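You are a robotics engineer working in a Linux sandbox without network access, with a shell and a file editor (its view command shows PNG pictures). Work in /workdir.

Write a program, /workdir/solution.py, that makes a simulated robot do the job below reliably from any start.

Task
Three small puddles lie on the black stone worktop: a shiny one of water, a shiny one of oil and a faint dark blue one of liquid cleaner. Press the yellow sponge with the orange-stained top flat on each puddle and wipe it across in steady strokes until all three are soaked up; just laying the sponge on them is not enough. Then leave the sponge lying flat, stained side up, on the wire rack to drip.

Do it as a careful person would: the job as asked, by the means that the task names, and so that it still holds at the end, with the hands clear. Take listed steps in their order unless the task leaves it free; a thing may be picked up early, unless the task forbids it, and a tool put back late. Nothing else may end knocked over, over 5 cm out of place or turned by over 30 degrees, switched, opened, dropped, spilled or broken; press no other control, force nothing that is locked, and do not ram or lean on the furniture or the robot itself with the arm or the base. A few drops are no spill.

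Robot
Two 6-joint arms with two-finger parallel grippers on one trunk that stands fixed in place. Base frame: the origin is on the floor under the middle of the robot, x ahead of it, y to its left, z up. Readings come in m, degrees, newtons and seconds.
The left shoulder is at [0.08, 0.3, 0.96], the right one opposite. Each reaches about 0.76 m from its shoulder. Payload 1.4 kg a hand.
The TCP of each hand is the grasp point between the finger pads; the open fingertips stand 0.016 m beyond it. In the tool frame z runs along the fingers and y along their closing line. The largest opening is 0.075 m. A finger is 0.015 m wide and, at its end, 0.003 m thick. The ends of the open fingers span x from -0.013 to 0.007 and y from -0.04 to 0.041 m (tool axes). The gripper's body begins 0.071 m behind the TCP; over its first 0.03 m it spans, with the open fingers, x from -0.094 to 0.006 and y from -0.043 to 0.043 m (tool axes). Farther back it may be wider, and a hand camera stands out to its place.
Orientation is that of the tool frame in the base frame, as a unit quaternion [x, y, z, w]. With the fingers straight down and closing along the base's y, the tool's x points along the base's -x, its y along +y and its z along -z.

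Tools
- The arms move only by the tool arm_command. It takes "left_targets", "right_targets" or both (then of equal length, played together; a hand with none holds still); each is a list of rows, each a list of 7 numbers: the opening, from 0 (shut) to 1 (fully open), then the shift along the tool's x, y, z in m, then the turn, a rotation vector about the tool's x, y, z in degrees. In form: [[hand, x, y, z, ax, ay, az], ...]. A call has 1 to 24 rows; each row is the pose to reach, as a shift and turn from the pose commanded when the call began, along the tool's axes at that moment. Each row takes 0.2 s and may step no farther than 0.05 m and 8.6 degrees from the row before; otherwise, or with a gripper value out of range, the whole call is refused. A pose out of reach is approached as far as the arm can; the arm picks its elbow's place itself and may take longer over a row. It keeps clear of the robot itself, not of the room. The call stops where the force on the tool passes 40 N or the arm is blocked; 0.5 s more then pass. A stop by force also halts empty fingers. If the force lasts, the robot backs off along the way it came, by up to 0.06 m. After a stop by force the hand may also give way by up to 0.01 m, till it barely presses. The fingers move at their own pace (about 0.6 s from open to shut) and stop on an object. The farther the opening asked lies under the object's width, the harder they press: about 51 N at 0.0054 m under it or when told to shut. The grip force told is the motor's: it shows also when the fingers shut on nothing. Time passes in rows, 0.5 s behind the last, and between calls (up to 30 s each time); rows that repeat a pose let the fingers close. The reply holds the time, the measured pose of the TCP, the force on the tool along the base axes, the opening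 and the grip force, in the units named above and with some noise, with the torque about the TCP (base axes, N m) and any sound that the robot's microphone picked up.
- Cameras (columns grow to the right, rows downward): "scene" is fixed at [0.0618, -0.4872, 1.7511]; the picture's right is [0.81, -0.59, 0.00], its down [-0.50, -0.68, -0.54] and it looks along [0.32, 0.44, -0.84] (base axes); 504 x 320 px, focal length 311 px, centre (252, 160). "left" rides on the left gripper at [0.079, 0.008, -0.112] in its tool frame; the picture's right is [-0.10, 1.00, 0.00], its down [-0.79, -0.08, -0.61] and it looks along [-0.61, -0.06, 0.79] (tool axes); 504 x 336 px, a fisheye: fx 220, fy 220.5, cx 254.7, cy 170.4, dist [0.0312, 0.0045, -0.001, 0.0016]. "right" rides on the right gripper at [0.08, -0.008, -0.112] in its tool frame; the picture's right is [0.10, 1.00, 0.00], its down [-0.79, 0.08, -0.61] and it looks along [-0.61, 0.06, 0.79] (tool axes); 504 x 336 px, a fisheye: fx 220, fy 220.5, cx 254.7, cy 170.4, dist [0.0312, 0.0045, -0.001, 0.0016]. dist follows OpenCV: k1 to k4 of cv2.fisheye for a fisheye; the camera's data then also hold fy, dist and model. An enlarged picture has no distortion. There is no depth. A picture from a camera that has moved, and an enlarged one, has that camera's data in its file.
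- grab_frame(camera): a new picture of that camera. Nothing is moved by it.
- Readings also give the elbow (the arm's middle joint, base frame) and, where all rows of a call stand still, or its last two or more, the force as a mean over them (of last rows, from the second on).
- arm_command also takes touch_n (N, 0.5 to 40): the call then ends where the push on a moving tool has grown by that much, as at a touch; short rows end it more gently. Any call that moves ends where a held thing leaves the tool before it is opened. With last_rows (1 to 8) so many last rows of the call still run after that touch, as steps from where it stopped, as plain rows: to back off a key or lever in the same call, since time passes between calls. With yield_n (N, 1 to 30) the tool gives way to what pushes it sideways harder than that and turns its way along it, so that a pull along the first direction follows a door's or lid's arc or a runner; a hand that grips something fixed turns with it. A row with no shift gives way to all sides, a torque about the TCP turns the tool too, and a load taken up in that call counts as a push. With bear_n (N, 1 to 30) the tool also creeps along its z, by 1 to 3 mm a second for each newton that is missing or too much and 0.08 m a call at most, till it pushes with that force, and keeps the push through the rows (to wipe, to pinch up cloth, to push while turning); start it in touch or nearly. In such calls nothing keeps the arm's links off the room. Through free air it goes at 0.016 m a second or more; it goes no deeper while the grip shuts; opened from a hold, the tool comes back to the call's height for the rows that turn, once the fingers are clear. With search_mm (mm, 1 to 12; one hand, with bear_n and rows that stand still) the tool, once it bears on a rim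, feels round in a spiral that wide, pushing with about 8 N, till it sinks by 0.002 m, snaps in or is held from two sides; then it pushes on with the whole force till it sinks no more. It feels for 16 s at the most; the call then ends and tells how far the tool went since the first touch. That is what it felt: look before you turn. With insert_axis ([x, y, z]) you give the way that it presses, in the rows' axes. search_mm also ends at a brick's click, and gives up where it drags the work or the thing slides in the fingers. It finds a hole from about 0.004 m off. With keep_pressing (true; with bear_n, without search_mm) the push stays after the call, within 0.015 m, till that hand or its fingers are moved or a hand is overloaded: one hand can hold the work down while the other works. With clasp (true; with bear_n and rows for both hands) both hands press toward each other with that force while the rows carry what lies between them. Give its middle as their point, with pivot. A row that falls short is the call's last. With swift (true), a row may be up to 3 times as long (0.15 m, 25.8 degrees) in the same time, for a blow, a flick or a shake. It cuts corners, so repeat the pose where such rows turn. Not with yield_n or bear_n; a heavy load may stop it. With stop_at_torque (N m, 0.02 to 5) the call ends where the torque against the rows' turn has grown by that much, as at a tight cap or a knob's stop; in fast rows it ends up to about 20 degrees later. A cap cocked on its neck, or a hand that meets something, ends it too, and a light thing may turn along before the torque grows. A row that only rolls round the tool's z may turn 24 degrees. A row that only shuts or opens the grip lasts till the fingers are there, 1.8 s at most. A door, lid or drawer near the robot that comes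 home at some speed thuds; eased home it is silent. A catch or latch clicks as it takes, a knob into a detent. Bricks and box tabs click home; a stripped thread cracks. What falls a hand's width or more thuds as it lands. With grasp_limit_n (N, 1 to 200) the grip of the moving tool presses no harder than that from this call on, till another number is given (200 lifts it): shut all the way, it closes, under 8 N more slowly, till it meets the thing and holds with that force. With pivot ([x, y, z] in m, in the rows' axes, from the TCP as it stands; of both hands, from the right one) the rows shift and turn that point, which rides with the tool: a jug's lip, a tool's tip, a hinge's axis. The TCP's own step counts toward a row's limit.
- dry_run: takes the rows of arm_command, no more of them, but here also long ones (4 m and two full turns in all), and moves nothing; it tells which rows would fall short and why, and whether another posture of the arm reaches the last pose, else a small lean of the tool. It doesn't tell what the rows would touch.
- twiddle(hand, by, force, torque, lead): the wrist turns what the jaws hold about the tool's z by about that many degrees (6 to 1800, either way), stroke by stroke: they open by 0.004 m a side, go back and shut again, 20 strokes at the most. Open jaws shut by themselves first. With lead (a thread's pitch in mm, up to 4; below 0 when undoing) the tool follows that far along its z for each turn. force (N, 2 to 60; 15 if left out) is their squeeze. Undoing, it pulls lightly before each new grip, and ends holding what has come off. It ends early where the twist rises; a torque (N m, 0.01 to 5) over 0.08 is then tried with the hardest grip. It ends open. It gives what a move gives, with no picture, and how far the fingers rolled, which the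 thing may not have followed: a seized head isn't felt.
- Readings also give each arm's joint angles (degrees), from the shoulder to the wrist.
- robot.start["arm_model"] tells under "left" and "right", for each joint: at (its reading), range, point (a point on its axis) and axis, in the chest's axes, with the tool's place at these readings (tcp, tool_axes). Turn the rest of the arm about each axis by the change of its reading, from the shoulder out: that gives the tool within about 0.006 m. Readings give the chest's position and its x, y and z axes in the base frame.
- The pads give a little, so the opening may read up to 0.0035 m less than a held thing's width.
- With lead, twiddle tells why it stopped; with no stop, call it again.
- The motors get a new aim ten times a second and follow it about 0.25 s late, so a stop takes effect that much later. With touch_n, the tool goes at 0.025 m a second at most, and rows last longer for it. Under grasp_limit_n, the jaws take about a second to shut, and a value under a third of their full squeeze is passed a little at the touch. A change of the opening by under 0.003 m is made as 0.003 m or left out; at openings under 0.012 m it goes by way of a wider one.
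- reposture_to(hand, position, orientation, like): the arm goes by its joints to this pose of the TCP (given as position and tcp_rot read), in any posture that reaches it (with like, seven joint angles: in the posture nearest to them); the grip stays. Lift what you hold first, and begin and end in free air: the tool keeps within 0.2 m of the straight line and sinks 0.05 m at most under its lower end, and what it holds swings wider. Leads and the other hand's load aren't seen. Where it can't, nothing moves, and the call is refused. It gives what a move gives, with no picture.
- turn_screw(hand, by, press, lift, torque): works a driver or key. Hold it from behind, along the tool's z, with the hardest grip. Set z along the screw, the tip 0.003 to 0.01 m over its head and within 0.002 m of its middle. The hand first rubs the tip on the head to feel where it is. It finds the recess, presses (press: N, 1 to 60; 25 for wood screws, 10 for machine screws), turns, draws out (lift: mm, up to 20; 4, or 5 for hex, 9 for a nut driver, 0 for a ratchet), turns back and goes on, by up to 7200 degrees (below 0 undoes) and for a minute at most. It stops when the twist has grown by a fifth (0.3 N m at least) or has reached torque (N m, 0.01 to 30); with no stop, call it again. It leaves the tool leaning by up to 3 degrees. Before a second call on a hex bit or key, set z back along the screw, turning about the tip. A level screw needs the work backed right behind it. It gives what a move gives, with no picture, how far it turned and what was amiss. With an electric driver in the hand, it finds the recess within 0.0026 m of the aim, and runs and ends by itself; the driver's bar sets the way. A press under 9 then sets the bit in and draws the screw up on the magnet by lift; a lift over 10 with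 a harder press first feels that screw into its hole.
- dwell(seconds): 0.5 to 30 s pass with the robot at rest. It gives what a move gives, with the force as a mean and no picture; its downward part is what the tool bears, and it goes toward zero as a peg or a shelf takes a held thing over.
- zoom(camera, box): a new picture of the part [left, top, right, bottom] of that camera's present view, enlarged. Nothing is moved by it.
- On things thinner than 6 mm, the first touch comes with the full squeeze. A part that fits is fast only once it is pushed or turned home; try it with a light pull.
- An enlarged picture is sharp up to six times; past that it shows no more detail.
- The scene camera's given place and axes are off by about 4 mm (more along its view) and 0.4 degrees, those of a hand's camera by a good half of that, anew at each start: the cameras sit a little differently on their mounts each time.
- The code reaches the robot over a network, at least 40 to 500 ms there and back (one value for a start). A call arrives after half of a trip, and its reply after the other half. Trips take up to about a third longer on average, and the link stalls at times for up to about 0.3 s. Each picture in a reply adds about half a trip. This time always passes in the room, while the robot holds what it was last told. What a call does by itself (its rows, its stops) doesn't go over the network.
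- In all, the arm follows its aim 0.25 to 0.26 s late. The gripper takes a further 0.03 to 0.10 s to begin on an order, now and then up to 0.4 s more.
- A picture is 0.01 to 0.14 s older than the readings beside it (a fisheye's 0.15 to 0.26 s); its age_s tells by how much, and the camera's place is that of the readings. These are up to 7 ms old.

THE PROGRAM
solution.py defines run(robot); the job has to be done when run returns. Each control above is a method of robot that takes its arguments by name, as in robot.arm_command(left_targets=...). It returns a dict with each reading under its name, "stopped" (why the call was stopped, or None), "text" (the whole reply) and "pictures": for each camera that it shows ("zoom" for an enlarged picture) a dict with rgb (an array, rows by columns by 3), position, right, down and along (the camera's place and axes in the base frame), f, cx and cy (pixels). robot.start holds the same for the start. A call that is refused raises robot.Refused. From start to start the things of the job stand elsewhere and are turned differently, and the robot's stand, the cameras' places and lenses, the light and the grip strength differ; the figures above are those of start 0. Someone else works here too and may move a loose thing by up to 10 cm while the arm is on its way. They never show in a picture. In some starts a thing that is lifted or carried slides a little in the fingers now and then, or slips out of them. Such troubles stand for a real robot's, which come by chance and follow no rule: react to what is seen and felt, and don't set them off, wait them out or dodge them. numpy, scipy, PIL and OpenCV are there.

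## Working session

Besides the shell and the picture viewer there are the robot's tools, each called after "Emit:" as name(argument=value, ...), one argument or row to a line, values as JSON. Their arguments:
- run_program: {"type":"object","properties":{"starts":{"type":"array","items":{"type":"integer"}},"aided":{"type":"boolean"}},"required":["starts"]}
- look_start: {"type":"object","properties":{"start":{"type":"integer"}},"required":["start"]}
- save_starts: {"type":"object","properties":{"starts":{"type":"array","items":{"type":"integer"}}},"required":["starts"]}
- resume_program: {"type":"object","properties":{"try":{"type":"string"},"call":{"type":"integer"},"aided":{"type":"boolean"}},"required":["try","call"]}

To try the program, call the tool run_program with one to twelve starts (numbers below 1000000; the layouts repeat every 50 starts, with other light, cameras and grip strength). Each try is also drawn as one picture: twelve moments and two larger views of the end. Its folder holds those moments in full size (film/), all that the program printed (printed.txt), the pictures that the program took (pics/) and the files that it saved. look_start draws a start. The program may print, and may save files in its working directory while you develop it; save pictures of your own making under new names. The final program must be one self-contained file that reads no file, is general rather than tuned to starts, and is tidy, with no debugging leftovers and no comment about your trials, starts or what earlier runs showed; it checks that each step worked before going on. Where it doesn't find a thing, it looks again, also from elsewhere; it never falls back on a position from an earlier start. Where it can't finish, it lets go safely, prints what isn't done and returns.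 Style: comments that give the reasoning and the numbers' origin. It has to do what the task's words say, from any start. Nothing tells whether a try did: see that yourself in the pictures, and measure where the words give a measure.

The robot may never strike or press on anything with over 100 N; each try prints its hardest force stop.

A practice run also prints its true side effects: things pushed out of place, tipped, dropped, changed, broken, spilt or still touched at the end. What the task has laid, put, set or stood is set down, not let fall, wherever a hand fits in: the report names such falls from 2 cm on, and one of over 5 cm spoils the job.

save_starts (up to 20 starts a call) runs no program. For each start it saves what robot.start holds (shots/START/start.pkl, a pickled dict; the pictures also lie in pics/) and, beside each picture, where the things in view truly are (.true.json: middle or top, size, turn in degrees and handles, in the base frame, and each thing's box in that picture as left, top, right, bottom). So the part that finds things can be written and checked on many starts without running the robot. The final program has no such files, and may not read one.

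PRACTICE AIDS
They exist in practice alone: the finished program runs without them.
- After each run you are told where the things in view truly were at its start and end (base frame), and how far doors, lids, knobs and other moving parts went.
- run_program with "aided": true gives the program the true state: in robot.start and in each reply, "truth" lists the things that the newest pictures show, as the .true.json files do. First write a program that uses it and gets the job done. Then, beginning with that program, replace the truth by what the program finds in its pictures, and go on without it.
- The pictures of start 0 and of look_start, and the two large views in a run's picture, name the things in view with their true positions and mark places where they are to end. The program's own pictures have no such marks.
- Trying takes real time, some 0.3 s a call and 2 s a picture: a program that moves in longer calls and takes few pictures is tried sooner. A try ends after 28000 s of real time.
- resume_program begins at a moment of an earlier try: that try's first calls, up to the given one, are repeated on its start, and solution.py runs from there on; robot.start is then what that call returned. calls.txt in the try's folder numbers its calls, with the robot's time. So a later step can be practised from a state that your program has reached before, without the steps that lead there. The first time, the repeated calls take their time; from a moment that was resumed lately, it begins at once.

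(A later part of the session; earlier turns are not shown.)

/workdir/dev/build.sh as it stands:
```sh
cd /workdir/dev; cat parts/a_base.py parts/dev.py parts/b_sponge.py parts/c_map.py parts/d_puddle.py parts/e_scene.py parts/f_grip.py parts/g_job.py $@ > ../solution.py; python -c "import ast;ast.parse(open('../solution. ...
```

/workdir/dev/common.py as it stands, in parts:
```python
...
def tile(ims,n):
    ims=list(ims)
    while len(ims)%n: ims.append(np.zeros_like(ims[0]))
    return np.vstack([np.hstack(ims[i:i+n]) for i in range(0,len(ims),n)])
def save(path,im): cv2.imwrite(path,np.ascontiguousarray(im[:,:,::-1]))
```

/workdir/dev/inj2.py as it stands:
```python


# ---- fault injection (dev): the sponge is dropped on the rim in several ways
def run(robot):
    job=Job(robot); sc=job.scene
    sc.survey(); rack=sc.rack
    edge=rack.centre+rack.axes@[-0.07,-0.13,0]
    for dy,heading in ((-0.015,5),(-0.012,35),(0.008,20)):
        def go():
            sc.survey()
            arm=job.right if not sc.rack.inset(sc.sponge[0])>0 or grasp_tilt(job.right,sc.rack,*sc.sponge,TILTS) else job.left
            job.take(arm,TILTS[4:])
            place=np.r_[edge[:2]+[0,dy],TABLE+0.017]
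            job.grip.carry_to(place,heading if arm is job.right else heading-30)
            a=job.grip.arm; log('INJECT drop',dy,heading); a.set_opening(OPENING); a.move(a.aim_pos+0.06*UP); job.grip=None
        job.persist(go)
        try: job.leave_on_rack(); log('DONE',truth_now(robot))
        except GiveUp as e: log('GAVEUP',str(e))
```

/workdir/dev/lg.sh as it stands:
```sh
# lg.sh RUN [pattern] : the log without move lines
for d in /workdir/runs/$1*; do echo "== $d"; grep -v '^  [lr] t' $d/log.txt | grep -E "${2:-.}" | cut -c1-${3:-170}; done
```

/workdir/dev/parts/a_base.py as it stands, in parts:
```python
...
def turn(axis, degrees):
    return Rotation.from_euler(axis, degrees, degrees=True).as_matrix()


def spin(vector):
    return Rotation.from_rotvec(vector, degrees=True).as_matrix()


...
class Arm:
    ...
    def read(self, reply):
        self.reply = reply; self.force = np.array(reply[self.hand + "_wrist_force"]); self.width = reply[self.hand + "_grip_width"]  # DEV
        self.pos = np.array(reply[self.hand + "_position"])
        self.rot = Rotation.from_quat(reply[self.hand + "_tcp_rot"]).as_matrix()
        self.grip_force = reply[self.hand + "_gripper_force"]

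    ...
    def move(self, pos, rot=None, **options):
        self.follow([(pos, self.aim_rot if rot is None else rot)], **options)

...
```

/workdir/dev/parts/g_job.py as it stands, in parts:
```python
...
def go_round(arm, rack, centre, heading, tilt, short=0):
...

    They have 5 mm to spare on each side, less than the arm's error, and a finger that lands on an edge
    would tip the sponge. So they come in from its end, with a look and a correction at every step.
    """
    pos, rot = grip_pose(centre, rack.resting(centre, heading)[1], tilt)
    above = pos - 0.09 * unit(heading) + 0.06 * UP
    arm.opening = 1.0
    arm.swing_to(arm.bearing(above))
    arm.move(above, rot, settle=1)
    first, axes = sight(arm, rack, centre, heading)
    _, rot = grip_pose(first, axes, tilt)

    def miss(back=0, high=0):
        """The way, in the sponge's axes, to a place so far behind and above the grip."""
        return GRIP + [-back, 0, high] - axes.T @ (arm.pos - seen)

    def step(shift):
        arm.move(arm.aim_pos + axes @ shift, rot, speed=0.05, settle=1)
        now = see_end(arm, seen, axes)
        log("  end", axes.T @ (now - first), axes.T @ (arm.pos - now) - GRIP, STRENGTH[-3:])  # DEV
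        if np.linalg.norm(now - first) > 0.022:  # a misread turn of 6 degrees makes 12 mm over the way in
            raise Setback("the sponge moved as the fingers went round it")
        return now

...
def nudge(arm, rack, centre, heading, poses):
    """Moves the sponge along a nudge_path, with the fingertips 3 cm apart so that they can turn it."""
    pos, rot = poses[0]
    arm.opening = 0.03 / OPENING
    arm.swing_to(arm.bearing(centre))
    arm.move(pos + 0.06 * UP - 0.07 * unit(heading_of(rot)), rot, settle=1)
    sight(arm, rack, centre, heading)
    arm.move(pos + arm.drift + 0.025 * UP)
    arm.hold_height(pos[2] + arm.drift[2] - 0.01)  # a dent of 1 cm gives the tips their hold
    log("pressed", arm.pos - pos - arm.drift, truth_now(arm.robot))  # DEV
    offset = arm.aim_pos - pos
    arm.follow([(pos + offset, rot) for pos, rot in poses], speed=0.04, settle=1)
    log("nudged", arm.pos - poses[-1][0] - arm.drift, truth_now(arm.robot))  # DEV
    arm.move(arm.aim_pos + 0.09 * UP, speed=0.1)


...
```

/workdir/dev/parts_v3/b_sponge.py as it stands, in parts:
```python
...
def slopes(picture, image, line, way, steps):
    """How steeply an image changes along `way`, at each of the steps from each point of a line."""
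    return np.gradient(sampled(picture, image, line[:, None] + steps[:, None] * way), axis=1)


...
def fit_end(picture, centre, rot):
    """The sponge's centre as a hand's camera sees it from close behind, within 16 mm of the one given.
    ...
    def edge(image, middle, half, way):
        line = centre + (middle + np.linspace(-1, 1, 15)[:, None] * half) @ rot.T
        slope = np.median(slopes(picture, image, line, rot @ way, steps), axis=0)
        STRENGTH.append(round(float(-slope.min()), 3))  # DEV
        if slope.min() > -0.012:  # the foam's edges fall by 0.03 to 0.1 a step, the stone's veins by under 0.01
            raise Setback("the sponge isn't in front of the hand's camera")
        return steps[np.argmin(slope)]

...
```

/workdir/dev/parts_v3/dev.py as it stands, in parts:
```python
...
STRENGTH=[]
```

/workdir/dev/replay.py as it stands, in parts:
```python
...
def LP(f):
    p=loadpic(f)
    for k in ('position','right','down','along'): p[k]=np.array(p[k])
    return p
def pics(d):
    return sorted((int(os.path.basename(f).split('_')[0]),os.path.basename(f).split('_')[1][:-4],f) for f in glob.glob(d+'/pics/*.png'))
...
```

Emit:
run_program(
  starts=[45,46,248,219,16,40,117,5],
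  aided=true,
)

```text
start 45: the program ran to its end; ended at 96 s after 102 calls; force stops 0; side effects: none; picture: runs/028_start45/film.png
truly, at the start (base frame, m): sponge middle [0.636, 0.029, 0.917]; drying rack top [0.65, 0.21, 0.918], turned 0.0 degrees; drying rack middle [0.65, 0.21, 0.909], turned 0.0 degrees; top left island unit drawer middle [0.617, 0.01, 0.769], slid to 0.0 (shut 0.0, open 0.475); middle island unit drawer middle [0.617, -0.6, 0.768], slid to 0.0 (shut 0.0, open 0.475)
truly, at the end (base frame, m): sponge middle [0.587, 0.013, 0.917]; drying rack top [0.65, 0.21, 0.918], turned 0.0 degrees; top left island unit drawer middle [0.617, 0.01, 0.769], slid to 0.0 (shut 0.0, open 0.475); drying rack middle [0.65, 0.21, 0.909], turned 0.0 degrees; empty portion cup middle [0.76, -0.155, 0.917], turned -90.0 degrees; empty portion cup middle [0.845, -0.17, 0.917], turned -90.0 degrees; second left island unit drawer middle [0.617, 0.01, 0.628], slid to 0.0 (shut 0.0, open 0.475); cup of orange wash middle [0.779, -0.282, 0.917], turned -90.0 degrees; cup of rose wash middle [0.9, -0.266, 0.917], turned -90.0 degrees
truly, parts that move: top left island unit drawer slides from 0 (shut) to 475 (open) mm: 0 at the start, 0 to 0 on the way, 0 at the end; middle island unit drawer slides from 0 (shut) to 475 (open) mm: 0 at the start, 0 to 0 on the way, 0 at the end; second left island unit drawer slides from 0 (shut) to 475 (open) mm: 0 at the start, 0 to 0 on the way, 0 at the end; third left island unit drawer slides from 0 (shut) to 475 (open) mm: 0 at the start, 0 to 0 on the way, 0 at the end

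start 46: the program ran to its end; ended at 96 s after 110 calls; force stops 0; side effects: none; picture: runs/028_start46/film.png
truly, at the start (base frame, m): sponge middle [0.651, 0.012, 0.917]; drying rack top [0.65, 0.21, 0.918], turned 0.0 degrees; drying rack middle [0.65, 0.21, 0.909], turned 0.0 degrees; top left island unit drawer middle [0.617, 0.01, 0.769], slid to 0.0 (shut 0.0, open 0.475); middle island unit drawer middle [0.617, -0.6, 0.768], slid to 0.0 (shut 0.0, open 0.475)
truly, at the end (base frame, m): sponge middle [0.598, -0.011, 0.917]; drying rack top [0.65, 0.21, 0.918], turned 0.0 degrees; top left island unit drawer middle [0.617, 0.01, 0.769], slid to 0.0 (shut 0.0, open 0.475); empty portion cup middle [0.76, -0.155, 0.917], turned -90.0 degrees; drying rack middle [0.65, 0.21, 0.909], turned 0.0 degrees; empty portion cup middle [0.845, -0.17, 0.917], turned -90.0 degrees; cup of orange wash middle [0.779, -0.282, 0.917], turned -90.0 degrees; second left island unit drawer middle [0.617, 0.01, 0.628], slid to 0.0 (shut 0.0, open 0.475); cup of rose wash middle [0.9, -0.266, 0.917], turned -90.0 degrees; cup with dried pink paint middle [0.87, -0.334, 0.917], turned -90.0 degrees
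truly, parts that move: top left island unit drawer slides from 0 (shut) to 475 (open) mm: 0 at the start, 0 to 0 on the way, 0 at the end; middle island unit drawer slides from 0 (shut) to 475 (open) mm: 0 at the start, 0 to 0 on the way, 0 at the end; second left island unit drawer slides from 0 (shut) to 475 (open) mm: 0 at the start, 0 to 0 on the way, 0 at the end; third left island unit drawer slides from 0 (shut) to 475 (open) mm: 0 at the start, 0 to 0 on the way, 0 at the end

start 248: the program ran to its end; ended at 65 s after 73 calls; force stops 0; side effects: none; picture: runs/028_start248/film.png
truly, at the start (base frame, m): sponge middle [0.614, 0.016, 0.917]; drying rack top [0.65, 0.21, 0.918], turned 0.0 degrees; drying rack middle [0.65, 0.21, 0.909], turned 0.0 degrees; top left island unit drawer middle [0.617, 0.01, 0.769], slid to 0.0 (shut 0.0, open 0.475); middle island unit drawer middle [0.617, -0.6, 0.768], slid to 0.0 (shut 0.0, open 0.475)
truly, at the end (base frame, m): sponge middle [0.576, 0.026, 0.917]; drying rack top [0.65, 0.21, 0.918], turned 0.0 degrees; drying rack middle [0.65, 0.21, 0.909], turned 0.0 degrees; empty portion cup middle [0.76, -0.155, 0.917], turned -90.0 degrees; empty portion cup middle [0.845, -0.17, 0.917], turned -90.0 degrees; cup of orange wash middle [0.779, -0.282, 0.917], turned -90.0 degrees; cup of rose wash middle [0.9, -0.266, 0.917], turned -90.0 degrees
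truly, parts that move: top left island unit drawer slides from 0 (shut) to 475 (open) mm: 0 at the start, 0 to 0 on the way, 0 at the end; middle island unit drawer slides from 0 (shut) to 475 (open) mm: 0 at the start, 0 to 0 on the way, 0 at the end; second left island unit drawer slides from 0 (shut) to 475 (open) mm: 0 at the start, 0 to 0 on the way, 0 at the end; third left island unit drawer slides from 0 (shut) to 475 (open) mm: 0 at the start, 0 to 0 on the way, 0 at the end

start 219: the program ran to its end; ended at 77 s after 77 calls; force stops 0; side effects: none; picture: runs/028_start219/film.png
truly, at the start (base frame, m): sponge middle [0.651, -0.032, 0.917]; drying rack top [0.65, 0.16, 0.918], turned 0.0 degrees; drying rack middle [0.65, 0.16, 0.909], turned 0.0 degrees; top left island unit drawer middle [0.617, -0.04, 0.769], slid to 0.0 (shut 0.0, open 0.475)
truly, at the end (base frame, m): sponge middle [0.613, -0.051, 0.917]; drying rack top [0.65, 0.16, 0.918], turned 0.0 degrees; top left island unit drawer middle [0.617, -0.04, 0.769], slid to 0.0 (shut 0.0, open 0.475); empty portion cup middle [0.76, -0.205, 0.917], turned -90.0 degrees; drying rack middle [0.65, 0.16, 0.909], turned 0.0 degrees; empty portion cup middle [0.845, -0.22, 0.917], turned -90.0 degrees; cup of orange wash middle [0.779, -0.332, 0.917], turned -90.0 degrees; second left island unit drawer middle [0.617, -0.04, 0.628], slid to 0.0 (shut 0.0, open 0.475); cup of rose wash middle [0.9, -0.316, 0.917], turned -90.0 degrees; cup with dried pink paint middle [0.87, -0.384, 0.917], turned -90.0 degrees
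truly, parts that move: top left island unit drawer slides from 0 (shut) to 475 (open) mm: 0 at the start, 0 to 0 on the way, 0 at the end; second left island unit drawer slides from 0 (shut) to 475 (open) mm: 0 at the start, 0 to 0 on the way, 0 at the end; third left island unit drawer slides from 0 (shut) to 475 (open) mm: 0 at the start, 0 to 0 on the way, 0 at the end

start 16: the program ran to its end; ended at 120 s after 128 calls; force stops 0; side effects: none; picture: runs/028_start16/film.png
truly, at the start (base frame, m): sponge middle [0.652, -0.085, 0.917]; drying rack top [0.65, 0.11, 0.918], turned 0.0 degrees; drying rack middle [0.65, 0.11, 0.909], turned 0.0 degrees; top left island unit drawer middle [0.617, -0.09, 0.769], slid to 0.0 (shut 0.0, open 0.475)
truly, at the end (base frame, m): sponge middle [0.631, -0.09, 0.917]; drying rack top [0.65, 0.11, 0.918], turned 0.0 degrees; top left island unit drawer middle [0.617, -0.09, 0.769], slid to 0.0 (shut 0.0, open 0.475); drying rack middle [0.65, 0.11, 0.909], turned 0.0 degrees; empty portion cup middle [0.76, -0.255, 0.917], turned -90.0 degrees; empty portion cup middle [0.845, -0.27, 0.917], turned -90.0 degrees; cup of orange wash middle [0.779, -0.382, 0.917], turned -90.0 degrees; second left island unit drawer middle [0.617, -0.09, 0.628], slid to 0.0 (shut 0.0, open 0.475); cup of rose wash middle [0.9, -0.366, 0.917], turned -90.0 degrees; cup with dried pink paint middle [0.87, -0.434, 0.917], turned -90.0 degrees
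truly, parts that move: top left island unit drawer slides from 0 (shut) to 475 (open) mm: 0 at the start, 0 to 0 on the way, 0 at the end; second left island unit drawer slides from 0 (shut) to 475 (open) mm: 0 at the start, 0 to 0 on the way, 0 at the end; third left island unit drawer slides from 0 (shut) to 475 (open) mm: 0 at the start, 0 to 0 on the way, 0 at the end

start 40: the program ran to its end; ended at 105 s after 79 calls; force stops 0; side effects: none; picture: runs/028_start40/film.png
truly, at the start (base frame, m): sponge middle [0.639, -0.033, 0.917]; drying rack top [0.65, 0.16, 0.918], turned 0.0 degrees; drying rack middle [0.65, 0.16, 0.909], turned 0.0 degrees; top left island unit drawer middle [0.617, -0.04, 0.769], slid to 0.0 (shut 0.0, open 0.475)
truly, at the end (base frame, m): sponge middle [0.634, -0.045, 0.917]; drying rack top [0.65, 0.16, 0.918], turned 0.0 degrees; top left island unit drawer middle [0.617, -0.04, 0.769], slid to 0.0 (shut 0.0, open 0.475); empty portion cup middle [0.76, -0.205, 0.917], turned -90.0 degrees; drying rack middle [0.65, 0.16, 0.909], turned 0.0 degrees; empty portion cup middle [0.845, -0.22, 0.917], turned -90.0 degrees; cup of orange wash middle [0.779, -0.332, 0.917], turned -90.0 degrees; second left island unit drawer middle [0.617, -0.04, 0.628], slid to 0.0 (shut 0.0, open 0.475); cup of rose wash middle [0.9, -0.316, 0.917], turned -90.0 degrees; cup with dried pink paint middle [0.87, -0.384, 0.917], turned -90.0 degrees
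truly, parts that move: top left island unit drawer slides from 0 (shut) to 475 (open) mm: 0 at the start, 0 to 0 on the way, 0 at the end; second left island unit drawer slides from 0 (shut) to 475 (open) mm: 0 at the start, 0 to 0 on the way, 0 at the end; third left island unit drawer slides from 0 (shut) to 475 (open) mm: 0 at the start, 0 to 0 on the way, 0 at the end

start 117: the program ran to its end; ended at 101 s after 104 calls; force stops 0; side effects: none; picture: runs/028_start117/film.png
truly, at the start (base frame, m): sponge middle [0.594, 0.06, 0.917]; drying rack top [0.59, 0.264, 0.918], turned 0.0 degrees; drying rack middle [0.59, 0.264, 0.909], turned 0.0 degrees; middle island unit drawer middle [0.567, -0.55, 0.768], slid to 0.0 (shut 0.0, open 0.475); top left island unit drawer middle [0.567, 0.06, 0.769], slid to 0.0 (shut 0.0, open 0.475)
truly, at the end (base frame, m): sponge middle [0.557, 0.051, 0.917]; drying rack top [0.59, 0.264, 0.918], turned 0.0 degrees; empty portion cup middle [0.71, -0.105, 0.917], turned -90.0 degrees; drying rack middle [0.59, 0.264, 0.909], turned 0.0 degrees; empty portion cup middle [0.795, -0.12, 0.917], turned -90.0 degrees; cup of orange wash middle [0.729, -0.232, 0.917], turned -90.0 degrees; second left island unit drawer middle [0.567, 0.06, 0.628], slid to 0.0 (shut 0.0, open 0.475); cup of rose wash middle [0.85, -0.216, 0.917], turned -90.0 degrees; cup with dried pink paint middle [0.82, -0.284, 0.917], turned -90.0 degrees
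truly, parts that move: middle island unit drawer slides from 0 (shut) to 475 (open) mm: 0 at the start, 0 to 0 on the way, 0 at the end; top left island unit drawer slides from 0 (shut) to 475 (open) mm: 0 at the start, 0 to 0 on the way, 0 at the end; second left island unit drawer slides from 0 (shut) to 475 (open) mm: 0 at the start, 0 to 0 on the way, 0 at the end; third left island unit drawer slides from 0 (shut) to 475 (open) mm: 0 at the start, 0 to 0 on the way, 0 at the end

start 5: the program ran to its end; ended at 72 s after 67 calls; force stops 0; side effects: none; picture: runs/028_start5/film.png
truly, at the start (base frame, m): sponge middle [0.653, -0.09, 0.917]; drying rack top [0.65, 0.11, 0.918], turned 0.0 degrees; drying rack middle [0.65, 0.11, 0.909], turned 0.0 degrees; top left island unit drawer middle [0.617, -0.09, 0.769], slid to 0.0 (shut 0.0, open 0.475)
truly, at the end (base frame, m): sponge middle [0.654, -0.075, 0.917]; drying rack top [0.65, 0.11, 0.918], turned 0.0 degrees; top left island unit drawer middle [0.617, -0.09, 0.769], slid to 0.0 (shut 0.0, open 0.475); drying rack middle [0.65, 0.11, 0.909], turned 0.0 degrees; empty portion cup middle [0.76, -0.255, 0.917], turned -90.0 degrees; empty portion cup middle [0.845, -0.27, 0.917], turned -90.0 degrees; second left island unit drawer middle [0.617, -0.09, 0.628], slid to 0.0 (shut 0.0, open 0.475); cup of orange wash middle [0.779, -0.382, 0.917], turned -90.0 degrees; cup of rose wash middle [0.9, -0.366, 0.917], turned -90.0 degrees; cup with dried pink paint middle [0.87, -0.434, 0.917], turned -90.0 degrees
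truly, parts that move: top left island unit drawer slides from 0 (shut) to 475 (open) mm: 0 at the start, 0 to 0 on the way, 0 at the end; second left island unit drawer slides from 0 (shut) to 475 (open) mm: 0 at the start, 0 to 0 on the way, 0 at the end; third left island unit drawer slides from 0 (shut) to 475 (open) mm: 0 at the start, 0 to 0 on the way, 0 at the end
```

```bash
cd /workdir/dev; sh lg.sh 028 '^take|^tow|nudge|pressed|SETB|DONE|GAVE|^survey' 130 | sed 's/, 0.917//g; s/, 0.932//; s/, 0.0\]/]/'
```

```text
== /workdir/runs/028_start117
survey ([0.594, 0.06], 92.6)
take right [40, 42, 44, 46] None
nudge left [0.5919, 0.0577] 60 0 38 [-0.0141, -0.0141]
pressed [0.0057, -0.005, -0.0062] ([0.598, 0.058], 92.5, 0.939)
nudged [0.0153, 0.002, -0.0009] ([0.601, 0.05, 0.916], -35.6, 0.933)
survey ([0.593, 0.053], -28.0)
take right [40, 42, 44, 46] None
tow left [0.5912, 0.0505] -27.9643 40 0 [-0.04, -0.0] 45
towing 0.0447 5.9
survey ([0.555, 0.05], 17.4)
take right [40, 42, 44, 46] 40
DONE ([0.556, 0.051, 0.919], 17.6, 0.937)
== /workdir/runs/028_start16
survey ([0.652, -0.085], 84.2)
take right [46] None
nudge right [0.6416, -0.0769] -45 0 44 [-0.0141, -0.0141]
SETBACK the sponge isn't where it was seen ([0.652, -0.085], 84.2)
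survey ([0.652, -0.085], 84.2)
take right [46] None
nudge right [0.6416, -0.0769] -45 0 44 [-0.0141, -0.0141]
pressed [0.001, -0.0012, -0.0045] ([0.658, -0.082], 86.2, 0.937)
nudged [0.0105, 0.0028, -0.0031] ([0.657, -0.09], 51.3, 0.934)
survey ([0.645, -0.096], 45.5)
take right [46] None
tow right [0.6346, -0.0879] 45.6939 48 0 [-0.02, -0.0] -15
towing 0.0447 6.6
survey ([0.628, -0.095], 30.0)
take right [46] 46
DONE ([0.628, -0.091, 0.918], 30.6, 0.935)
== /workdir/runs/028_start219
survey ([0.651, -0.032], -5.8)
take right [46] None
tow right [0.6511, -0.0265] -5.1682 50 0.028 [-0.04, -0.02] 15
towing 0.047 4.8
survey ([0.611, -0.052], 9.6)
take right [46] 46
DONE ([0.613, -0.052, 0.918], 9.7, 0.935)
== /workdir/runs/028_start248
survey ([0.614, 0.016], -9.7)
take right [46] None
tow left [0.6053, 0.0124] -10.3951 44 0 [-0.04, -0.0] 15
towing 0.0455 5.1
survey ([0.579, 0.019], 5.1)
take right [46] 46
DONE ([0.581, 0.021, 0.918], 4.8, 0.935)
== /workdir/runs/028_start40
survey ([0.639, -0.033], 89.4)
take right [46] None
nudge right [0.6368, -0.0492] -45 0 46 [-0.0141, -0.0141]
SETBACK the sponge isn't where it was seen ([0.639, -0.033], 89.4)
survey ([0.639, -0.033], 89.4)
take right [46] None
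nudge right [0.6368, -0.0493] -45 0 46 [-0.0141, -0.0141]
pressed [0.005, 0.0022, -0.0036] ([0.645, -0.03, 0.916], 88.7, 0.938)
nudged [0.0132, 0.0078, -0.0014] ([0.648, -0.037], 52.6, 0.934)
survey ([0.632, -0.048], 40.9)
take right [46] 46
DONE ([0.634, -0.046], 40.6, 0.934)
== /workdir/runs/028_start45
survey ([0.636, 0.029], -5.7)
take right [46] None
tow left [0.6423, 0.0235] -5.6515 50 0 [-0.06, -0.02] 15
towing 0.0471 5.4
survey ([0.582, 0.01], 9.7)
take right [46] 46
SETBACK the sponge isn't where it was seen ([0.582, 0.01], 9.7)
survey ([0.582, 0.01], 9.7)
take right [46] 46
DONE ([0.585, 0.012, 0.918], 8.9, 0.936)
== /workdir/runs/028_start46
survey ([0.651, 0.012], 8.9)
take right [46] None
tow right [0.6466, 0.0123] 9.4769 48 0.028 [-0.04, -0.02] 15
SETBACK the sponge moved as the fingers went round it ([0.651, 0.012], 8.9)
survey ([0.651, 0.012], 10.3)
take right [46] None
tow right [0.6464, 0.0119] 10.3084 50 0.028 [-0.06, -0.02] 0
towing 0.0468 4.8
survey ([0.596, -0.011], 9.7)
take right [46] 46
DONE ([0.598, -0.01, 0.918], 9.6, 0.935)
== /workdir/runs/028_start5
survey ([0.653, -0.09], -20.9)
take right [46] None
nudge right [0.6537, -0.0875] 30 0 44 [-0.02, -0.0]
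pressed [0.0052, 0.0024, -0.006] ([0.665, -0.085, 0.916], -20.6, 0.936)
nudged [0.0165, 0.0048, -0.0034] ([0.663, -0.079], -3.2, 0.934)
survey ([0.647, -0.077], 15.6)
take right [46] 46
DONE ([0.651, -0.076, 0.918], 15.2, 0.936)
```

```bash
cd /workdir/dev; awk '/^tow right/{f=1} /^towing/{exit} f' ../runs/028_start46/log.txt | grep -v 'hue\|^rack\|scene fit' | cut -c1-150
```

```text
tow right [0.6466, 0.0123, 0.917] 9.4769 48 0.028 [-0.04, -0.02, 0.0] 15
  r t=16.1 p=[0.298, -0.156, 1.041] off=[-1, -1, 1] rot=[0, 0, 1] tilt=12 hd=32 F=[-2.5, -2.4, -2.5] w=0.0749 gf=0.1
  r t=18.5 p=[0.552, -0.007, 0.986] off=[-1, -4, 0] rot=[0, 1, 0] tilt=47 hd=10 F=[-4.2, -3.7, -0.8] w=0.0749 gf=0.0
hand fit [0.0067, -0.0078, -0.0102] [-1.3664, 4.1488, -0.4769] 1.0 -0.0012 [0.0116, -0.0042, -0.0027]
  r t=20.6 p=[0.56, -0.006, 0.944] off=[-1, 0, 6] rot=[1, 0, 0] tilt=48 hd=9 F=[-2.2, -0.9, 0.6] w=0.0749 gf=0.0
  end [0.0037, 0.0002, -0.0013] [-0.0952, 0.0036, 0.0229] [0.085, 0.028, 0.041]
  r t=21.9 p=[0.572, -0.008, 0.93] off=[-4, -1, 1] rot=[0, 0, 0] tilt=48 hd=9 F=[-9.7, -6.8, -0.5] w=0.0749 gf=0.1
  end [0.0051, -0.0, -0.0009] [-0.0834, -0.0003, 0.0087] [0.096, 0.035, 0.044]
  r t=23.3 p=[0.593, -0.003, 0.939] off=[-1, 1, 5] rot=[0, -1, 0] tilt=49 hd=9 F=[-8.5, -4.8, -0.7] w=0.0749 gf=0.0
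  end [0.0039, -0.0011, 0.0002] [-0.0622, 0.0023, 0.0186] [0.096, 0.031, 0.051]
  r t=24.4 p=[0.601, -0.004, 0.934] off=[-1, 1, 4] rot=[0, -1, 0] tilt=49 hd=9 F=[-6.5, -4.7, -1.4] w=0.0749 gf=0.0
  end [0.0051, 0.0005, 0.0003] [-0.0544, -0.0011, 0.014] [0.107, 0.034, 0.051]
  r t=25.7 p=[0.615, 0.0, 0.937] off=[-1, 2, 7] rot=[0, -1, 0] tilt=49 hd=9 F=[-5.8, -3.1, 0.1] w=0.0749 gf=0.2
  end [0.0056, 0.0004, 0.0018] [-0.0412, 0.0007, 0.0162] [0.11, 0.037, 0.052]
  r t=27.1 p=[0.629, 0.002, 0.935] off=[0, 2, 7] rot=[0, 0, 0] tilt=48 hd=9 F=[5.7, 4.5, 3.5] w=0.0749 gf=0.1
  end [0.0001, -0.0013, -0.0085] [-0.0216, 0.0017, 0.0256] [0.109, 0.043, 0.057]
  r t=28.2 p=[0.625, -0.001, 0.914] off=[-3, 1, -4] rot=[0, 1, 0] tilt=47 hd=9 F=[-13.8, -7.6, -3.3] w=0.0749 gf=0.1
  end [0.0112, 0.0044, -0.0163] [-0.0351, -0.0059, 0.0128] [0.056, 0.023, 0.023]
  r t=29.5 p=[0.626, 0.003, 0.918] off=[-1, 0, 9] rot=[0, 0, 0] tilt=48 hd=9 F=[2.3, 0.1, 1.9] w=0.0749 gf=0.1
  end [0.0112, 0.0054, -0.023] [-0.0338, -0.0028, 0.0233] [0.059, 0.021, 0.02]
SETBACK the sponge moved as the fingers went round it ([0.651, 0.012, 0.917], 8.9, 0.932)
  r t=31.1 p=[0.608, -0.008, 0.969] off=[-1, -2, -22] rot=[-1, 2, 0] tilt=46 hd=9 F=[1.6, 0.9, -2.2] w=0.0749 gf=0.1
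  r t=36.5 p=[0.153, -0.561, 1.04] off=[-3, 2, 0] rot=[0, 0, 0] tilt=12 hd=-70 F=[-2.5, 5.5, -5.4] w=0.0749 gf=0.1
survey ([0.651, 0.012, 0.917], 10.3, 0.932)
take right [46] None
tow right [0.6464, 0.0119, 0.917] 10.3084 50 0.028 [-0.06, -0.02, 0.0] 0
  r t=42.7 p=[0.298, -0.158, 1.039] off=[-2, -1, -1] rot=[0, 0, 0] tilt=12 hd=31 F=[-2.9, -3.3, -3.2] w=0.0749 gf=0.0
  r t=45.1 p=[0.549, -0.009, 0.987] off=[-4, -4, 1] rot=[0, 1, 0] tilt=49 hd=11 F=[-5.0, -3.8, -0.6] w=0.0749 gf=0.0
hand fit [0.0067, -0.008, -0.0109] [-1.4129, 4.2559, -0.4309] 1.0 -0.0012 [0.0119, -0.0043, -0.003]
  r t=47.4 p=[0.563, -0.006, 0.945] off=[0, 2, 9] rot=[1, 0, 0] tilt=51 hd=10 F=[-1.1, 1.3, 1.9] w=0.0749 gf=0.1
  end [0.0044, -0.0005, -0.0013] [-0.092, 0.0056, 0.025] [0.085, 0.027, 0.044]
  r t=48.7 p=[0.572, -0.013, 0.927] off=[-4, -2, 1] rot=[0, 0, 0] tilt=50 hd=10 F=[-6.0, -3.0, -0.8] w=0.0749 gf=0.1
  end [0.0051, -0.0001, -0.0009] [-0.0844, -0.003, 0.0062] [0.1, 0.037, 0.045]
  r t=50.2 p=[0.592, -0.004, 0.938] off=[-2, 1, 5] rot=[1, -1, 0] tilt=51 hd=9 F=[-6.0, -3.1, -1.7] w=0.0749 gf=0.1
  end [0.0051, -0.0001, 0.0001] [-0.0633, 0.0019, 0.018] [0.099, 0.033, 0.049]
  r t=51.6 p=[0.602, -0.004, 0.934] off=[-2, 1, 5] rot=[1, -1, 0] tilt=51 hd=9 F=[-7.0, -2.9, -1.2] w=0.0749 gf=0.1
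  end [0.0051, -0.0001, 0.0006] [-0.0536, 0.0004, 0.0141] [0.106, 0.034, 0.053]
  r t=52.9 p=[0.616, -0.002, 0.934] off=[-2, 1, 5] rot=[1, 0, 0] tilt=51 hd=10 F=[-6.6, -3.4, -1.1] w=0.0749 gf=0.0
  end [0.0056, 0.0008, 0.0016] [-0.0407, -0.0012, 0.0142] [0.119, 0.037, 0.055]
  r t=54.3 p=[0.628, 0.002, 0.934] off=[-2, 2, 5] rot=[1, -1, 0] tilt=51 hd=10 F=[-5.0, -1.3, 0.1] w=0.0749 gf=0.0
  end [0.0066, 0.0011, 0.0025] [-0.0288, 0.0004, 0.0148] [0.127, 0.04, 0.061]
  r t=55.4 p=[0.628, 0.002, 0.93] off=[-1, 2, 10] rot=[1, -1, 0] tilt=51 hd=10 F=[-0.3, 0.5, 1.4] w=0.0749 gf=0.1
  end [0.0061, 0.0012, 0.002] [-0.0283, 0.0003, 0.0107] [0.131, 0.043, 0.06]
  r t=56.5 p=[0.627, 0.0, 0.919] off=[-2, 2, 8] rot=[1, -1, 0] tilt=51 hd=9 F=[0.0, 0.6, 1.5] w=0.0749 gf=0.0
  end [0.0071, 0.0015, 0.0022] [-0.0297, -0.0009, -0.0007] [0.146, 0.044, 0.057]
entered
  r t=58.1 p=[0.627, 0.001, 0.919] off=[-1, 2, 8] rot=[1, -1, 0] tilt=51 hd=10 F=[-3.6, -1.9, 1.8] w=0.0468 gf=4.8
```

```bash
cd /workdir/dev; cat > t_e.py <<'EOF'
from replay import *
d='../runs/028_start46'
P=[p for p in pics(d) if p[1]=='right' and p[0]>0][4:9]
ims=[]
for p in P:
    q=LP(p[2]); print(p[0],q['position'].round(4),q['along'].round(3),q.get('age_s')); ims.append(cv2.resize(q['rgb'][40:280,130:400],None,fx=1.5,fy=1.5))
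save('../view/a.png',tile(ims,3))
EOF
python t_e.py; grep -n -E '^ *(2[5-9]|3[0-5])\b' ../runs/028_start46/calls.txt | cut -c1-150
```

```text
29 [ 0.4674 -0.0313  0.9484] [ 0.976  0.209 -0.068] 0.199
31 [ 0.4811 -0.0276  0.9507] [ 0.976  0.211 -0.064] 0.181
34 [ 0.4956 -0.0261  0.9496] [ 0.975  0.211 -0.066] 0.17
36 [ 0.4929 -0.0287  0.9338] [ 0.974  0.211 -0.079] 0.185
38 [ 0.493  -0.0255  0.9331] [ 0.974  0.216 -0.071] 0.201
25:25 24.4 s arm_command
26:26 24.5 s grab_frame
27:27 25.7 s arm_command
28:28 25.8 s grab_frame
29:29 27.1 s arm_command
30:30 27.1 s grab_frame
31:31 28.2 s arm_command
32:32 28.2 s grab_frame
33:33 29.5 s arm_command
34:34 29.6 s grab_frame
35:35 29.7 s grab_frame
```

View /workdir/view/a.png

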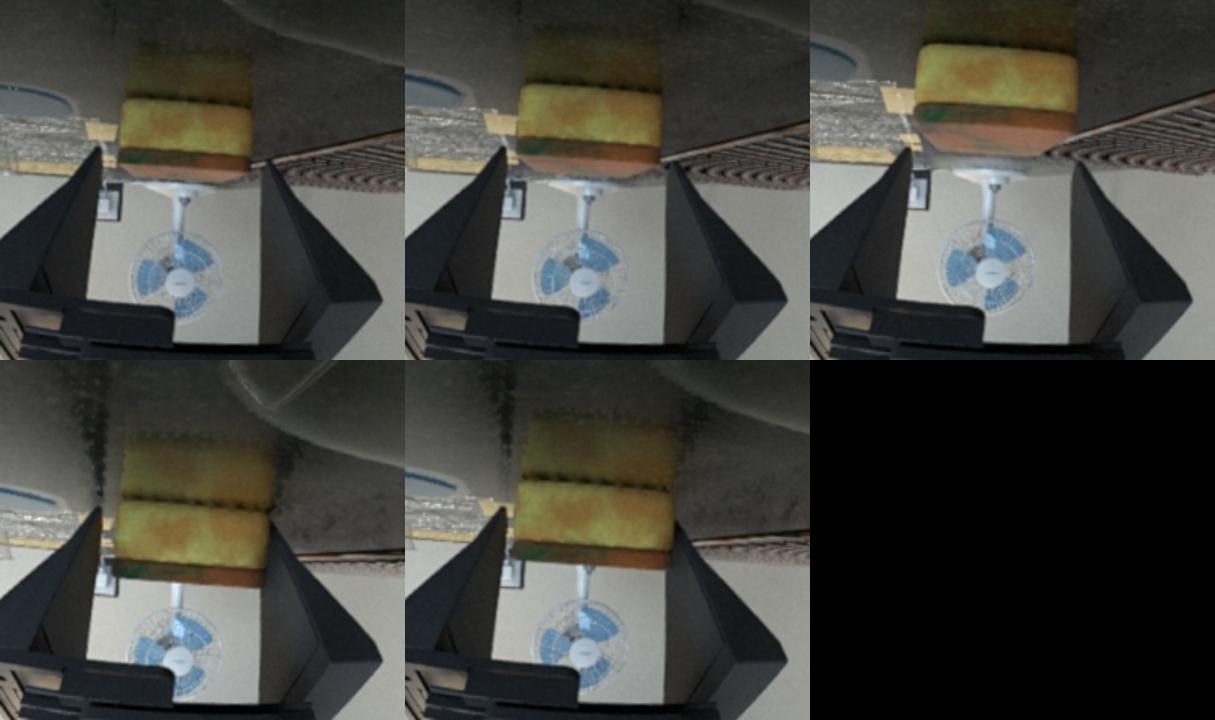

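```bash
cd /workdir/dev; python - <<'EOF'
s=open('parts/b_sponge.py').read()
s=s.replace('''        slope = np.median(slopes(picture, image, line, rot @ way, steps), axis=0)
        STRENGTH''','''        slope = np.median(slopes(picture, image, line, rot @ way, steps), axis=0)
        slope *= ndimage.gaussian_filter1d(slope, 16) < 0  # a fall has to last 4 mm, unlike the shadow under the foam
        STRENGTH''')
open('parts/b_sponge.py','w').write(s)
s=open('parts/g_job.py').read()
s=s.replace("arm.move(arm.aim_pos + axes @ shift, rot, speed=0.05, settle=1)","arm.move(arm.aim_pos + axes @ shift, rot, speed=0.05, settle=3)  # the picture is older than its pose")
open('parts/g_job.py','w').write(s)
EOF
cat > t_e.py <<'EOF'
from replay import *
d='../runs/028_start46'
P=[p for p in pics(d) if p[1]=='right' and p[0]>0][1:9]
axes=turn('z',9.5)@spin([-1.37,4.15,-0.48]); first=np.array([0.6466,0.0123,0.917])+[0.0067,-0.0078,-0.0102]
for p in P:
    q=LP(p[2]); o=[]
    for dz in (-0.024,-0.014,-0.007,0,0.007,0.013):
        try: o.append(np.round(1000*(fit_end(q,first+[0.005,0,dz],axes)-first)).astype(int).tolist())
        except Setback: o.append(None)
    print(p[0],o)
EOF
python t_e.py
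```

```text
22 [[10, 0, -33], [3, -1, -2], [3, -1, -2], [3, -1, -2], [3, -1, -2], [3, -1, -2]]
25 [[16, 2, -34], [6, 0, -1], [6, -1, -1], [6, -1, -1], [5, -1, -1], [6, 0, -2]]
27 [None, [4, -1, 0], [4, -1, 0], [5, -1, 0], [4, -2, 0], [4, -1, 0]]
29 [[13, 1, -32], [5, 0, 0], [5, 0, 0], [5, 0, 0], [5, 0, 0], [5, 0, 0]]
31 [[13, 2, -32], [6, 0, 1], [6, 0, 1], [6, 0, 1], [6, 0, 1], [6, 0, 1]]
34 [[0, -3, -8], [0, -3, -9], [0, -3, -8], [0, -3, -9], None, None]
36 [[11, 5, -19], [9, 5, -18], [10, 3, 9], [10, 3, 9], [10, 3, 9], [10, 3, 9]]
38 [None, [4, 4, 2], [4, 5, 2], [4, 4, 2], [4, 5, 2], [4, 4, 2]]
```

```bash
cd /workdir/dev; sed -i 's/arm.move(above, rot, settle=1)/arm.move(above, rot, settle=2)/; s/unit(heading_of(rot)), rot, settle=1)/unit(heading_of(rot)), rot, settle=2)/' parts/g_job.py; sh lg.sh 027_start27 '^take|^relay|^drag|INJ|SETB|DONE|GAVE|True' 120 | sed 's/, 0.917//g; s/, 0.932//; s/, 0.0\]/]/'; sh build.sh inj2.py
```

```text
== /workdir/runs/027_start27
take right range(42, 48, 2) 42
INJECT drop -0.015 5
scene fit [0.5369, 0.0003, 0.9265] 9.2614 1.0 True
take right [46] 46
relay right [0.5369, -0.0397] 9.2614
take right [46] 46
DONE ([0.531, 0.127, 0.935], 39.6, 0.95)
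take left range(42, 48, 2) 42
INJECT drop -0.012 35
scene fit [0.5402, 0.0074, 0.9273] -8.0975 1.0 True
take right [46] 46
relay left [0.5202, -0.0326] -8.0975
take right [46] 46
DONE ([0.523, 0.129, 0.935], 40.0, 0.95)
take left range(42, 48, 2) 42
INJECT drop 0.008 20
take right [46] None
relay left [0.5388, -0.0396] -8.4803
take right [46] 46
DONE ([0.525, 0.125, 0.935], 40.0, 0.95)
```

Emit:
run_program(
  starts=[27,45,109],
  aided=true,
)

```text
start 27: the program ran to its end; ended at 439 s after 438 calls; force stops 0; side effects: none; picture: runs/029_start27/film.png
truly, at the start (base frame, m): sponge middle [0.584, -0.033, 0.917]; drying rack top [0.6, 0.16, 0.918], turned 0.0 degrees; drying rack middle [0.6, 0.16, 0.909], turned 0.0 degrees
truly, at the end (base frame, m): sponge middle [0.531, 0.123, 0.935]; drying rack top [0.6, 0.16, 0.918], turned 0.0 degrees
truly, parts that move: top left island unit drawer slides from 0 (shut) to 475 (open) mm: 0 at the start, 0 to 0 on the way, 0 at the end; second left island unit drawer slides from 0 (shut) to 475 (open) mm: 0 at the start, 0 to 0 on the way, 0 at the end; third left island unit drawer slides from 0 (shut) to 475 (open) mm: 0 at the start, 0 to 0 on the way, 0 at the end

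start 45: the program crashed; ended at 672 s after 784 calls; force stops 0; side effects: none; picture: runs/029_start45/film.png
truly, at the start (base frame, m): sponge middle [0.636, 0.029, 0.917]; drying rack top [0.65, 0.21, 0.918], turned 0.0 degrees; drying rack middle [0.65, 0.21, 0.909], turned 0.0 degrees; top left island unit drawer middle [0.617, 0.01, 0.769], slid to 0.0 (shut 0.0, open 0.475); middle island unit drawer middle [0.617, -0.6, 0.768], slid to 0.0 (shut 0.0, open 0.475)
truly, at the end (base frame, m): sponge middle [0.578, 0.061, 0.927]; drying rack top [0.65, 0.212, 0.918], turned 0.0 degrees; top left island unit drawer middle [0.617, 0.01, 0.769], slid to 0.0 (shut 0.0, open 0.475); empty portion cup middle [0.76, -0.155, 0.917], turned -90.0 degrees; drying rack middle [0.65, 0.212, 0.909], turned 0.0 degrees; cup of orange wash middle [0.779, -0.282, 0.917], turned -90.0 degrees
truly, parts that move: top left island unit drawer slides from 0 (shut) to 475 (open) mm: 0 at the start, 0 to 0 on the way, 0 at the end; middle island unit drawer slides from 0 (shut) to 475 (open) mm: 0 at the start, 0 to 0 on the way, 0 at the end; second left island unit drawer slides from 0 (shut) to 475 (open) mm: 0 at the start, 0 to 0 on the way, 0 at the end; third left island unit drawer slides from 0 (shut) to 475 (open) mm: 0 at the start, 0 to 0 on the way, 0 at the end
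Traceback (most recent call last):
  File "solution.py", line 1364, in run
    job.persist(go)
    ~~~~~~~~~~~^^^^
  File "solution.py", line 1212, in persist
    raise GiveUp(reason)
<run_path>.GiveUp: the sponge isn't where it was seen

start 109: the program ran to its end; ended at 425 s after 480 calls; force stops 0; side effects: none; picture: runs/029_start109/film.png
truly, at the start (base frame, m): sponge middle [0.601, -0.08, 0.917]; drying rack top [0.6, 0.11, 0.918], turned 0.0 degrees; drying rack middle [0.6, 0.11, 0.909], turned 0.0 degrees
truly, at the end (base frame, m): sponge middle [0.507, 0.066, 0.935]; drying rack top [0.6, 0.11, 0.918], turned 0.0 degrees
truly, parts that move: top left island unit drawer slides from 0 (shut) to 475 (open) mm: 0 at the start, 0 to 0 on the way, 0 at the end; second left island unit drawer slides from 0 (shut) to 475 (open) mm: 0 at the start, 0 to 0 on the way, 0 at the end; third left island unit drawer slides from 0 (shut) to 475 (open) mm: 0 at the start, 0 to 0 on the way, 0 at the end
```

```bash
cd /workdir/dev; sh lg.sh 029_start45 '^take|^tow |^nudge |INJ|SETB|DONE|GAVE|True|hand fit' 170 | sed 's/, 0.917//g; s/, 0.932//; s/, 0.0\]/]/' | head -60;  sh lg.sh 029_start[12] '^tow |^nudge |INJ|SETB|DONE|GAVE' 120
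```

```text
== /workdir/runs/029_start45
take right range(42, 48, 2) None
tow left [0.6423, 0.0235] -5.6219 50 0 [-0.06, -0.02] 15
hand fit [-0.003, 0.0079, 0.0001] [2.1181, 2.0157, -0.7438] 0.9583 0.0006 [-0.0008, 0.0063, 0.0033]
take right range(42, 48, 2) 42
hand fit [-0.011, 0.0169, 0.0137] [4.9593, -0.2536, -0.516] 1.0 -0.001 [-0.0107, 0.0126, 0.0117]
SETBACK the sponge isn't where it was seen ([0.583, 0.012], 9.7)
take right range(42, 48, 2) 42
hand fit [-0.0106, 0.0168, 0.0133] [4.9155, -0.2545, -0.5921] 1.0 -0.0006 [-0.0103, 0.0125, 0.0116]
INJECT drop -0.015 5
take left [34, 36, 38, 40, 42, 44, 46] None
tow left [0.5474, 0.033] 5.5735 40 0.014 [-0.0, -0.02] 0
hand fit [-0.002, 0.0075, 0.0017] [1.9973, 1.6842, -1.3726] 0.95 0.001 [-0.0003, 0.0077, 0.0042]
take left [34, 36, 38, 40, 42, 44, 46] 36
hand fit [-0.0023, 0.0078, 0.002] [2.0537, 1.3897, -1.3481] 0.9833 0.0005 [-0.0009, 0.0078, 0.004]
DONE ([0.566, 0.253, 0.935], 0.0, 0.95)
take left range(42, 48, 2) 42
hand fit [-0.0067, 0.0055, -0.0052] [2.051, -2.2905, -1.4159] 0.9333 0.0006 [-0.0101, 0.0048, -0.0089]
INJECT drop -0.012 35
scene fit [0.5825, 0.0608] 89.3952 0.4333 True
scene fit [0.5832, 0.0585, 0.927] 6.5912 0.9083 True
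scene fit [0.5839, 0.0591, 0.9265] 6.9877 0.8667 True
take left [34, 36, 38, 40, 42, 44, 46] 44
tow left [0.5832, 0.0585, 0.927] 6.5912 44 0 [-0.0, -0.04, -0.01] 0
hand fit [-0.0012, 0.0025, -0.0013] [6.9026, -0.067, -0.5392] 0.975 0.001 [0.0002, -0.0064, 0.0048]
SETBACK the sponge moved as the fingers went round it ([0.578, 0.061, 0.927], 7.0, 0.954)
scene fit [0.5869, 0.0609] 100.7105 0.4167 True
scene fit [0.5832, 0.0587, 0.9269] 6.6243 0.8667 True
scene fit [0.5833, 0.0587, 0.927] 6.4774 0.9 True
take left [34, 36, 38, 40, 42, 44, 46] None
tow left [0.5833, 0.0587, 0.927] 6.4774 48 0 [-0.0, -0.04, -0.01] -15
SETBACK the sponge isn't where it was seen ([0.578, 0.061, 0.927], 7.0, 0.954)
scene fit [0.5935, 0.0661] 114.1086 0.475 True
scene fit [0.5829, 0.0582, 0.9268] 6.5707 0.9167 True
scene fit [0.5828, 0.0582, 0.9269] 6.3599 0.9083 True
take left [34, 36, 38, 40, 42, 44, 46] None
tow left [0.5829, 0.0582, 0.9268] 6.5707 48 0 [-0.0, -0.04, -0.0098] -15
SETBACK the sponge isn't where it was seen ([0.578, 0.061, 0.927], 7.0, 0.954)
scene fit [0.5801, 0.059] 86.0601 0.425 True
scene fit [0.5832, 0.0586, 0.927] 6.7612 0.875 True
scene fit [0.583, 0.0584, 0.927] 6.4632 0.9 True
take left [34, 36, 38, 40, 42, 44, 46] None
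tow left [0.583, 0.0584, 0.927] 6.4632 48 0 [-0.0, -0.04, -0.01] -15
SETBACK the sponge isn't where it was seen ([0.578, 0.061, 0.927], 7.0, 0.954)
scene fit [0.5756, 0.0631] 81.4308 0.5667 True
scene fit [0.5835, 0.0583, 0.927] 6.6061 0.9333 True
scene fit [0.5835, 0.0581, 0.9269] 6.3955 0.8917 True
take left [34, 36, 38, 40, 42, 44, 46] None
tow left [0.5835, 0.0583, 0.927] 6.6061 48 0 [-0.0, -0.04, -0.01] -15
SETBACK the sponge isn't where it was seen ([0.578, 0.061, 0.927], 7.0, 0.954)
scene fit [0.5867, 0.0599] 99.3001 0.4333 True
scene fit [0.5831, 0.0585, 0.9269] 6.4676 0.9083 True
scene fit [0.5832, 0.0586, 0.927] 6.6784 0.9 True
take left [34, 36, 38, 40, 42, 44, 46] None
tow left [0.5831, 0.0585, 0.9269] 6.4676 48 0 [-0.0, -0.04, -0.0099] -15
SETBACK the sponge isn't where it was seen ([0.578, 0.061, 0.927], 7.0, 0.954)
scene fit [0.5875, 0.0621] 103.6662 0.4583 True
scene fit [0.5827, 0.0582, 0.9269] 6.6019 0.9 True
scene fit [0.5827, 0.0583, 0.9269] 6.7476 0.875 True
take left [34, 36, 38, 40, 42, 44, 46] None
== /workdir/runs/029_start109
INJECT drop -0.015 5
tow right [0.5358, -0.0551, 0.9288] 8.2894 40 0 [-0.0, -0.04, -0.0118] 0
DONE ([0.509, 0.065, 0.935], 20.3, 0.95)
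SETBACK the sponge slipped out ([0.512, 0.067, 0.953], 20.4, 0.973)
INJECT drop -0.012 35
tow right [0.5292, -0.0542, 0.9285] 32.1884 40 0 [-0.0, -0.04, -0.0115] -15
DONE ([0.507, 0.066, 0.935], 20.3, 0.95)
INJECT drop 0.008 20
tow right [0.5249, -0.0328, 0.931] 18.1324 40 0 [-0.0, -0.06, -0.014] 0
DONE ([0.507, 0.066, 0.935], 19.4, 0.95)
== /workdir/runs/029_start27
INJECT drop -0.015 5
tow left [0.5365, 0.0022, 0.9267] 8.4463 50 0 [-0.0, -0.04, -0.0097] 0
DONE ([0.521, 0.114, 0.935], 21.1, 0.95)
INJECT drop -0.012 35
tow left [0.5313, 0.0126, 0.9281] 7.8981 46 0 [-0.0, -0.06, -0.0111] 0
DONE ([0.532, 0.125, 0.935], 39.6, 0.95)
INJECT drop 0.008 20
tow left [0.5321, 0.0368, 0.935] -10.3843 40 0 [-0.0, -0.08, -0.018] 0
DONE ([0.531, 0.123, 0.935], 39.6, 0.95)
```

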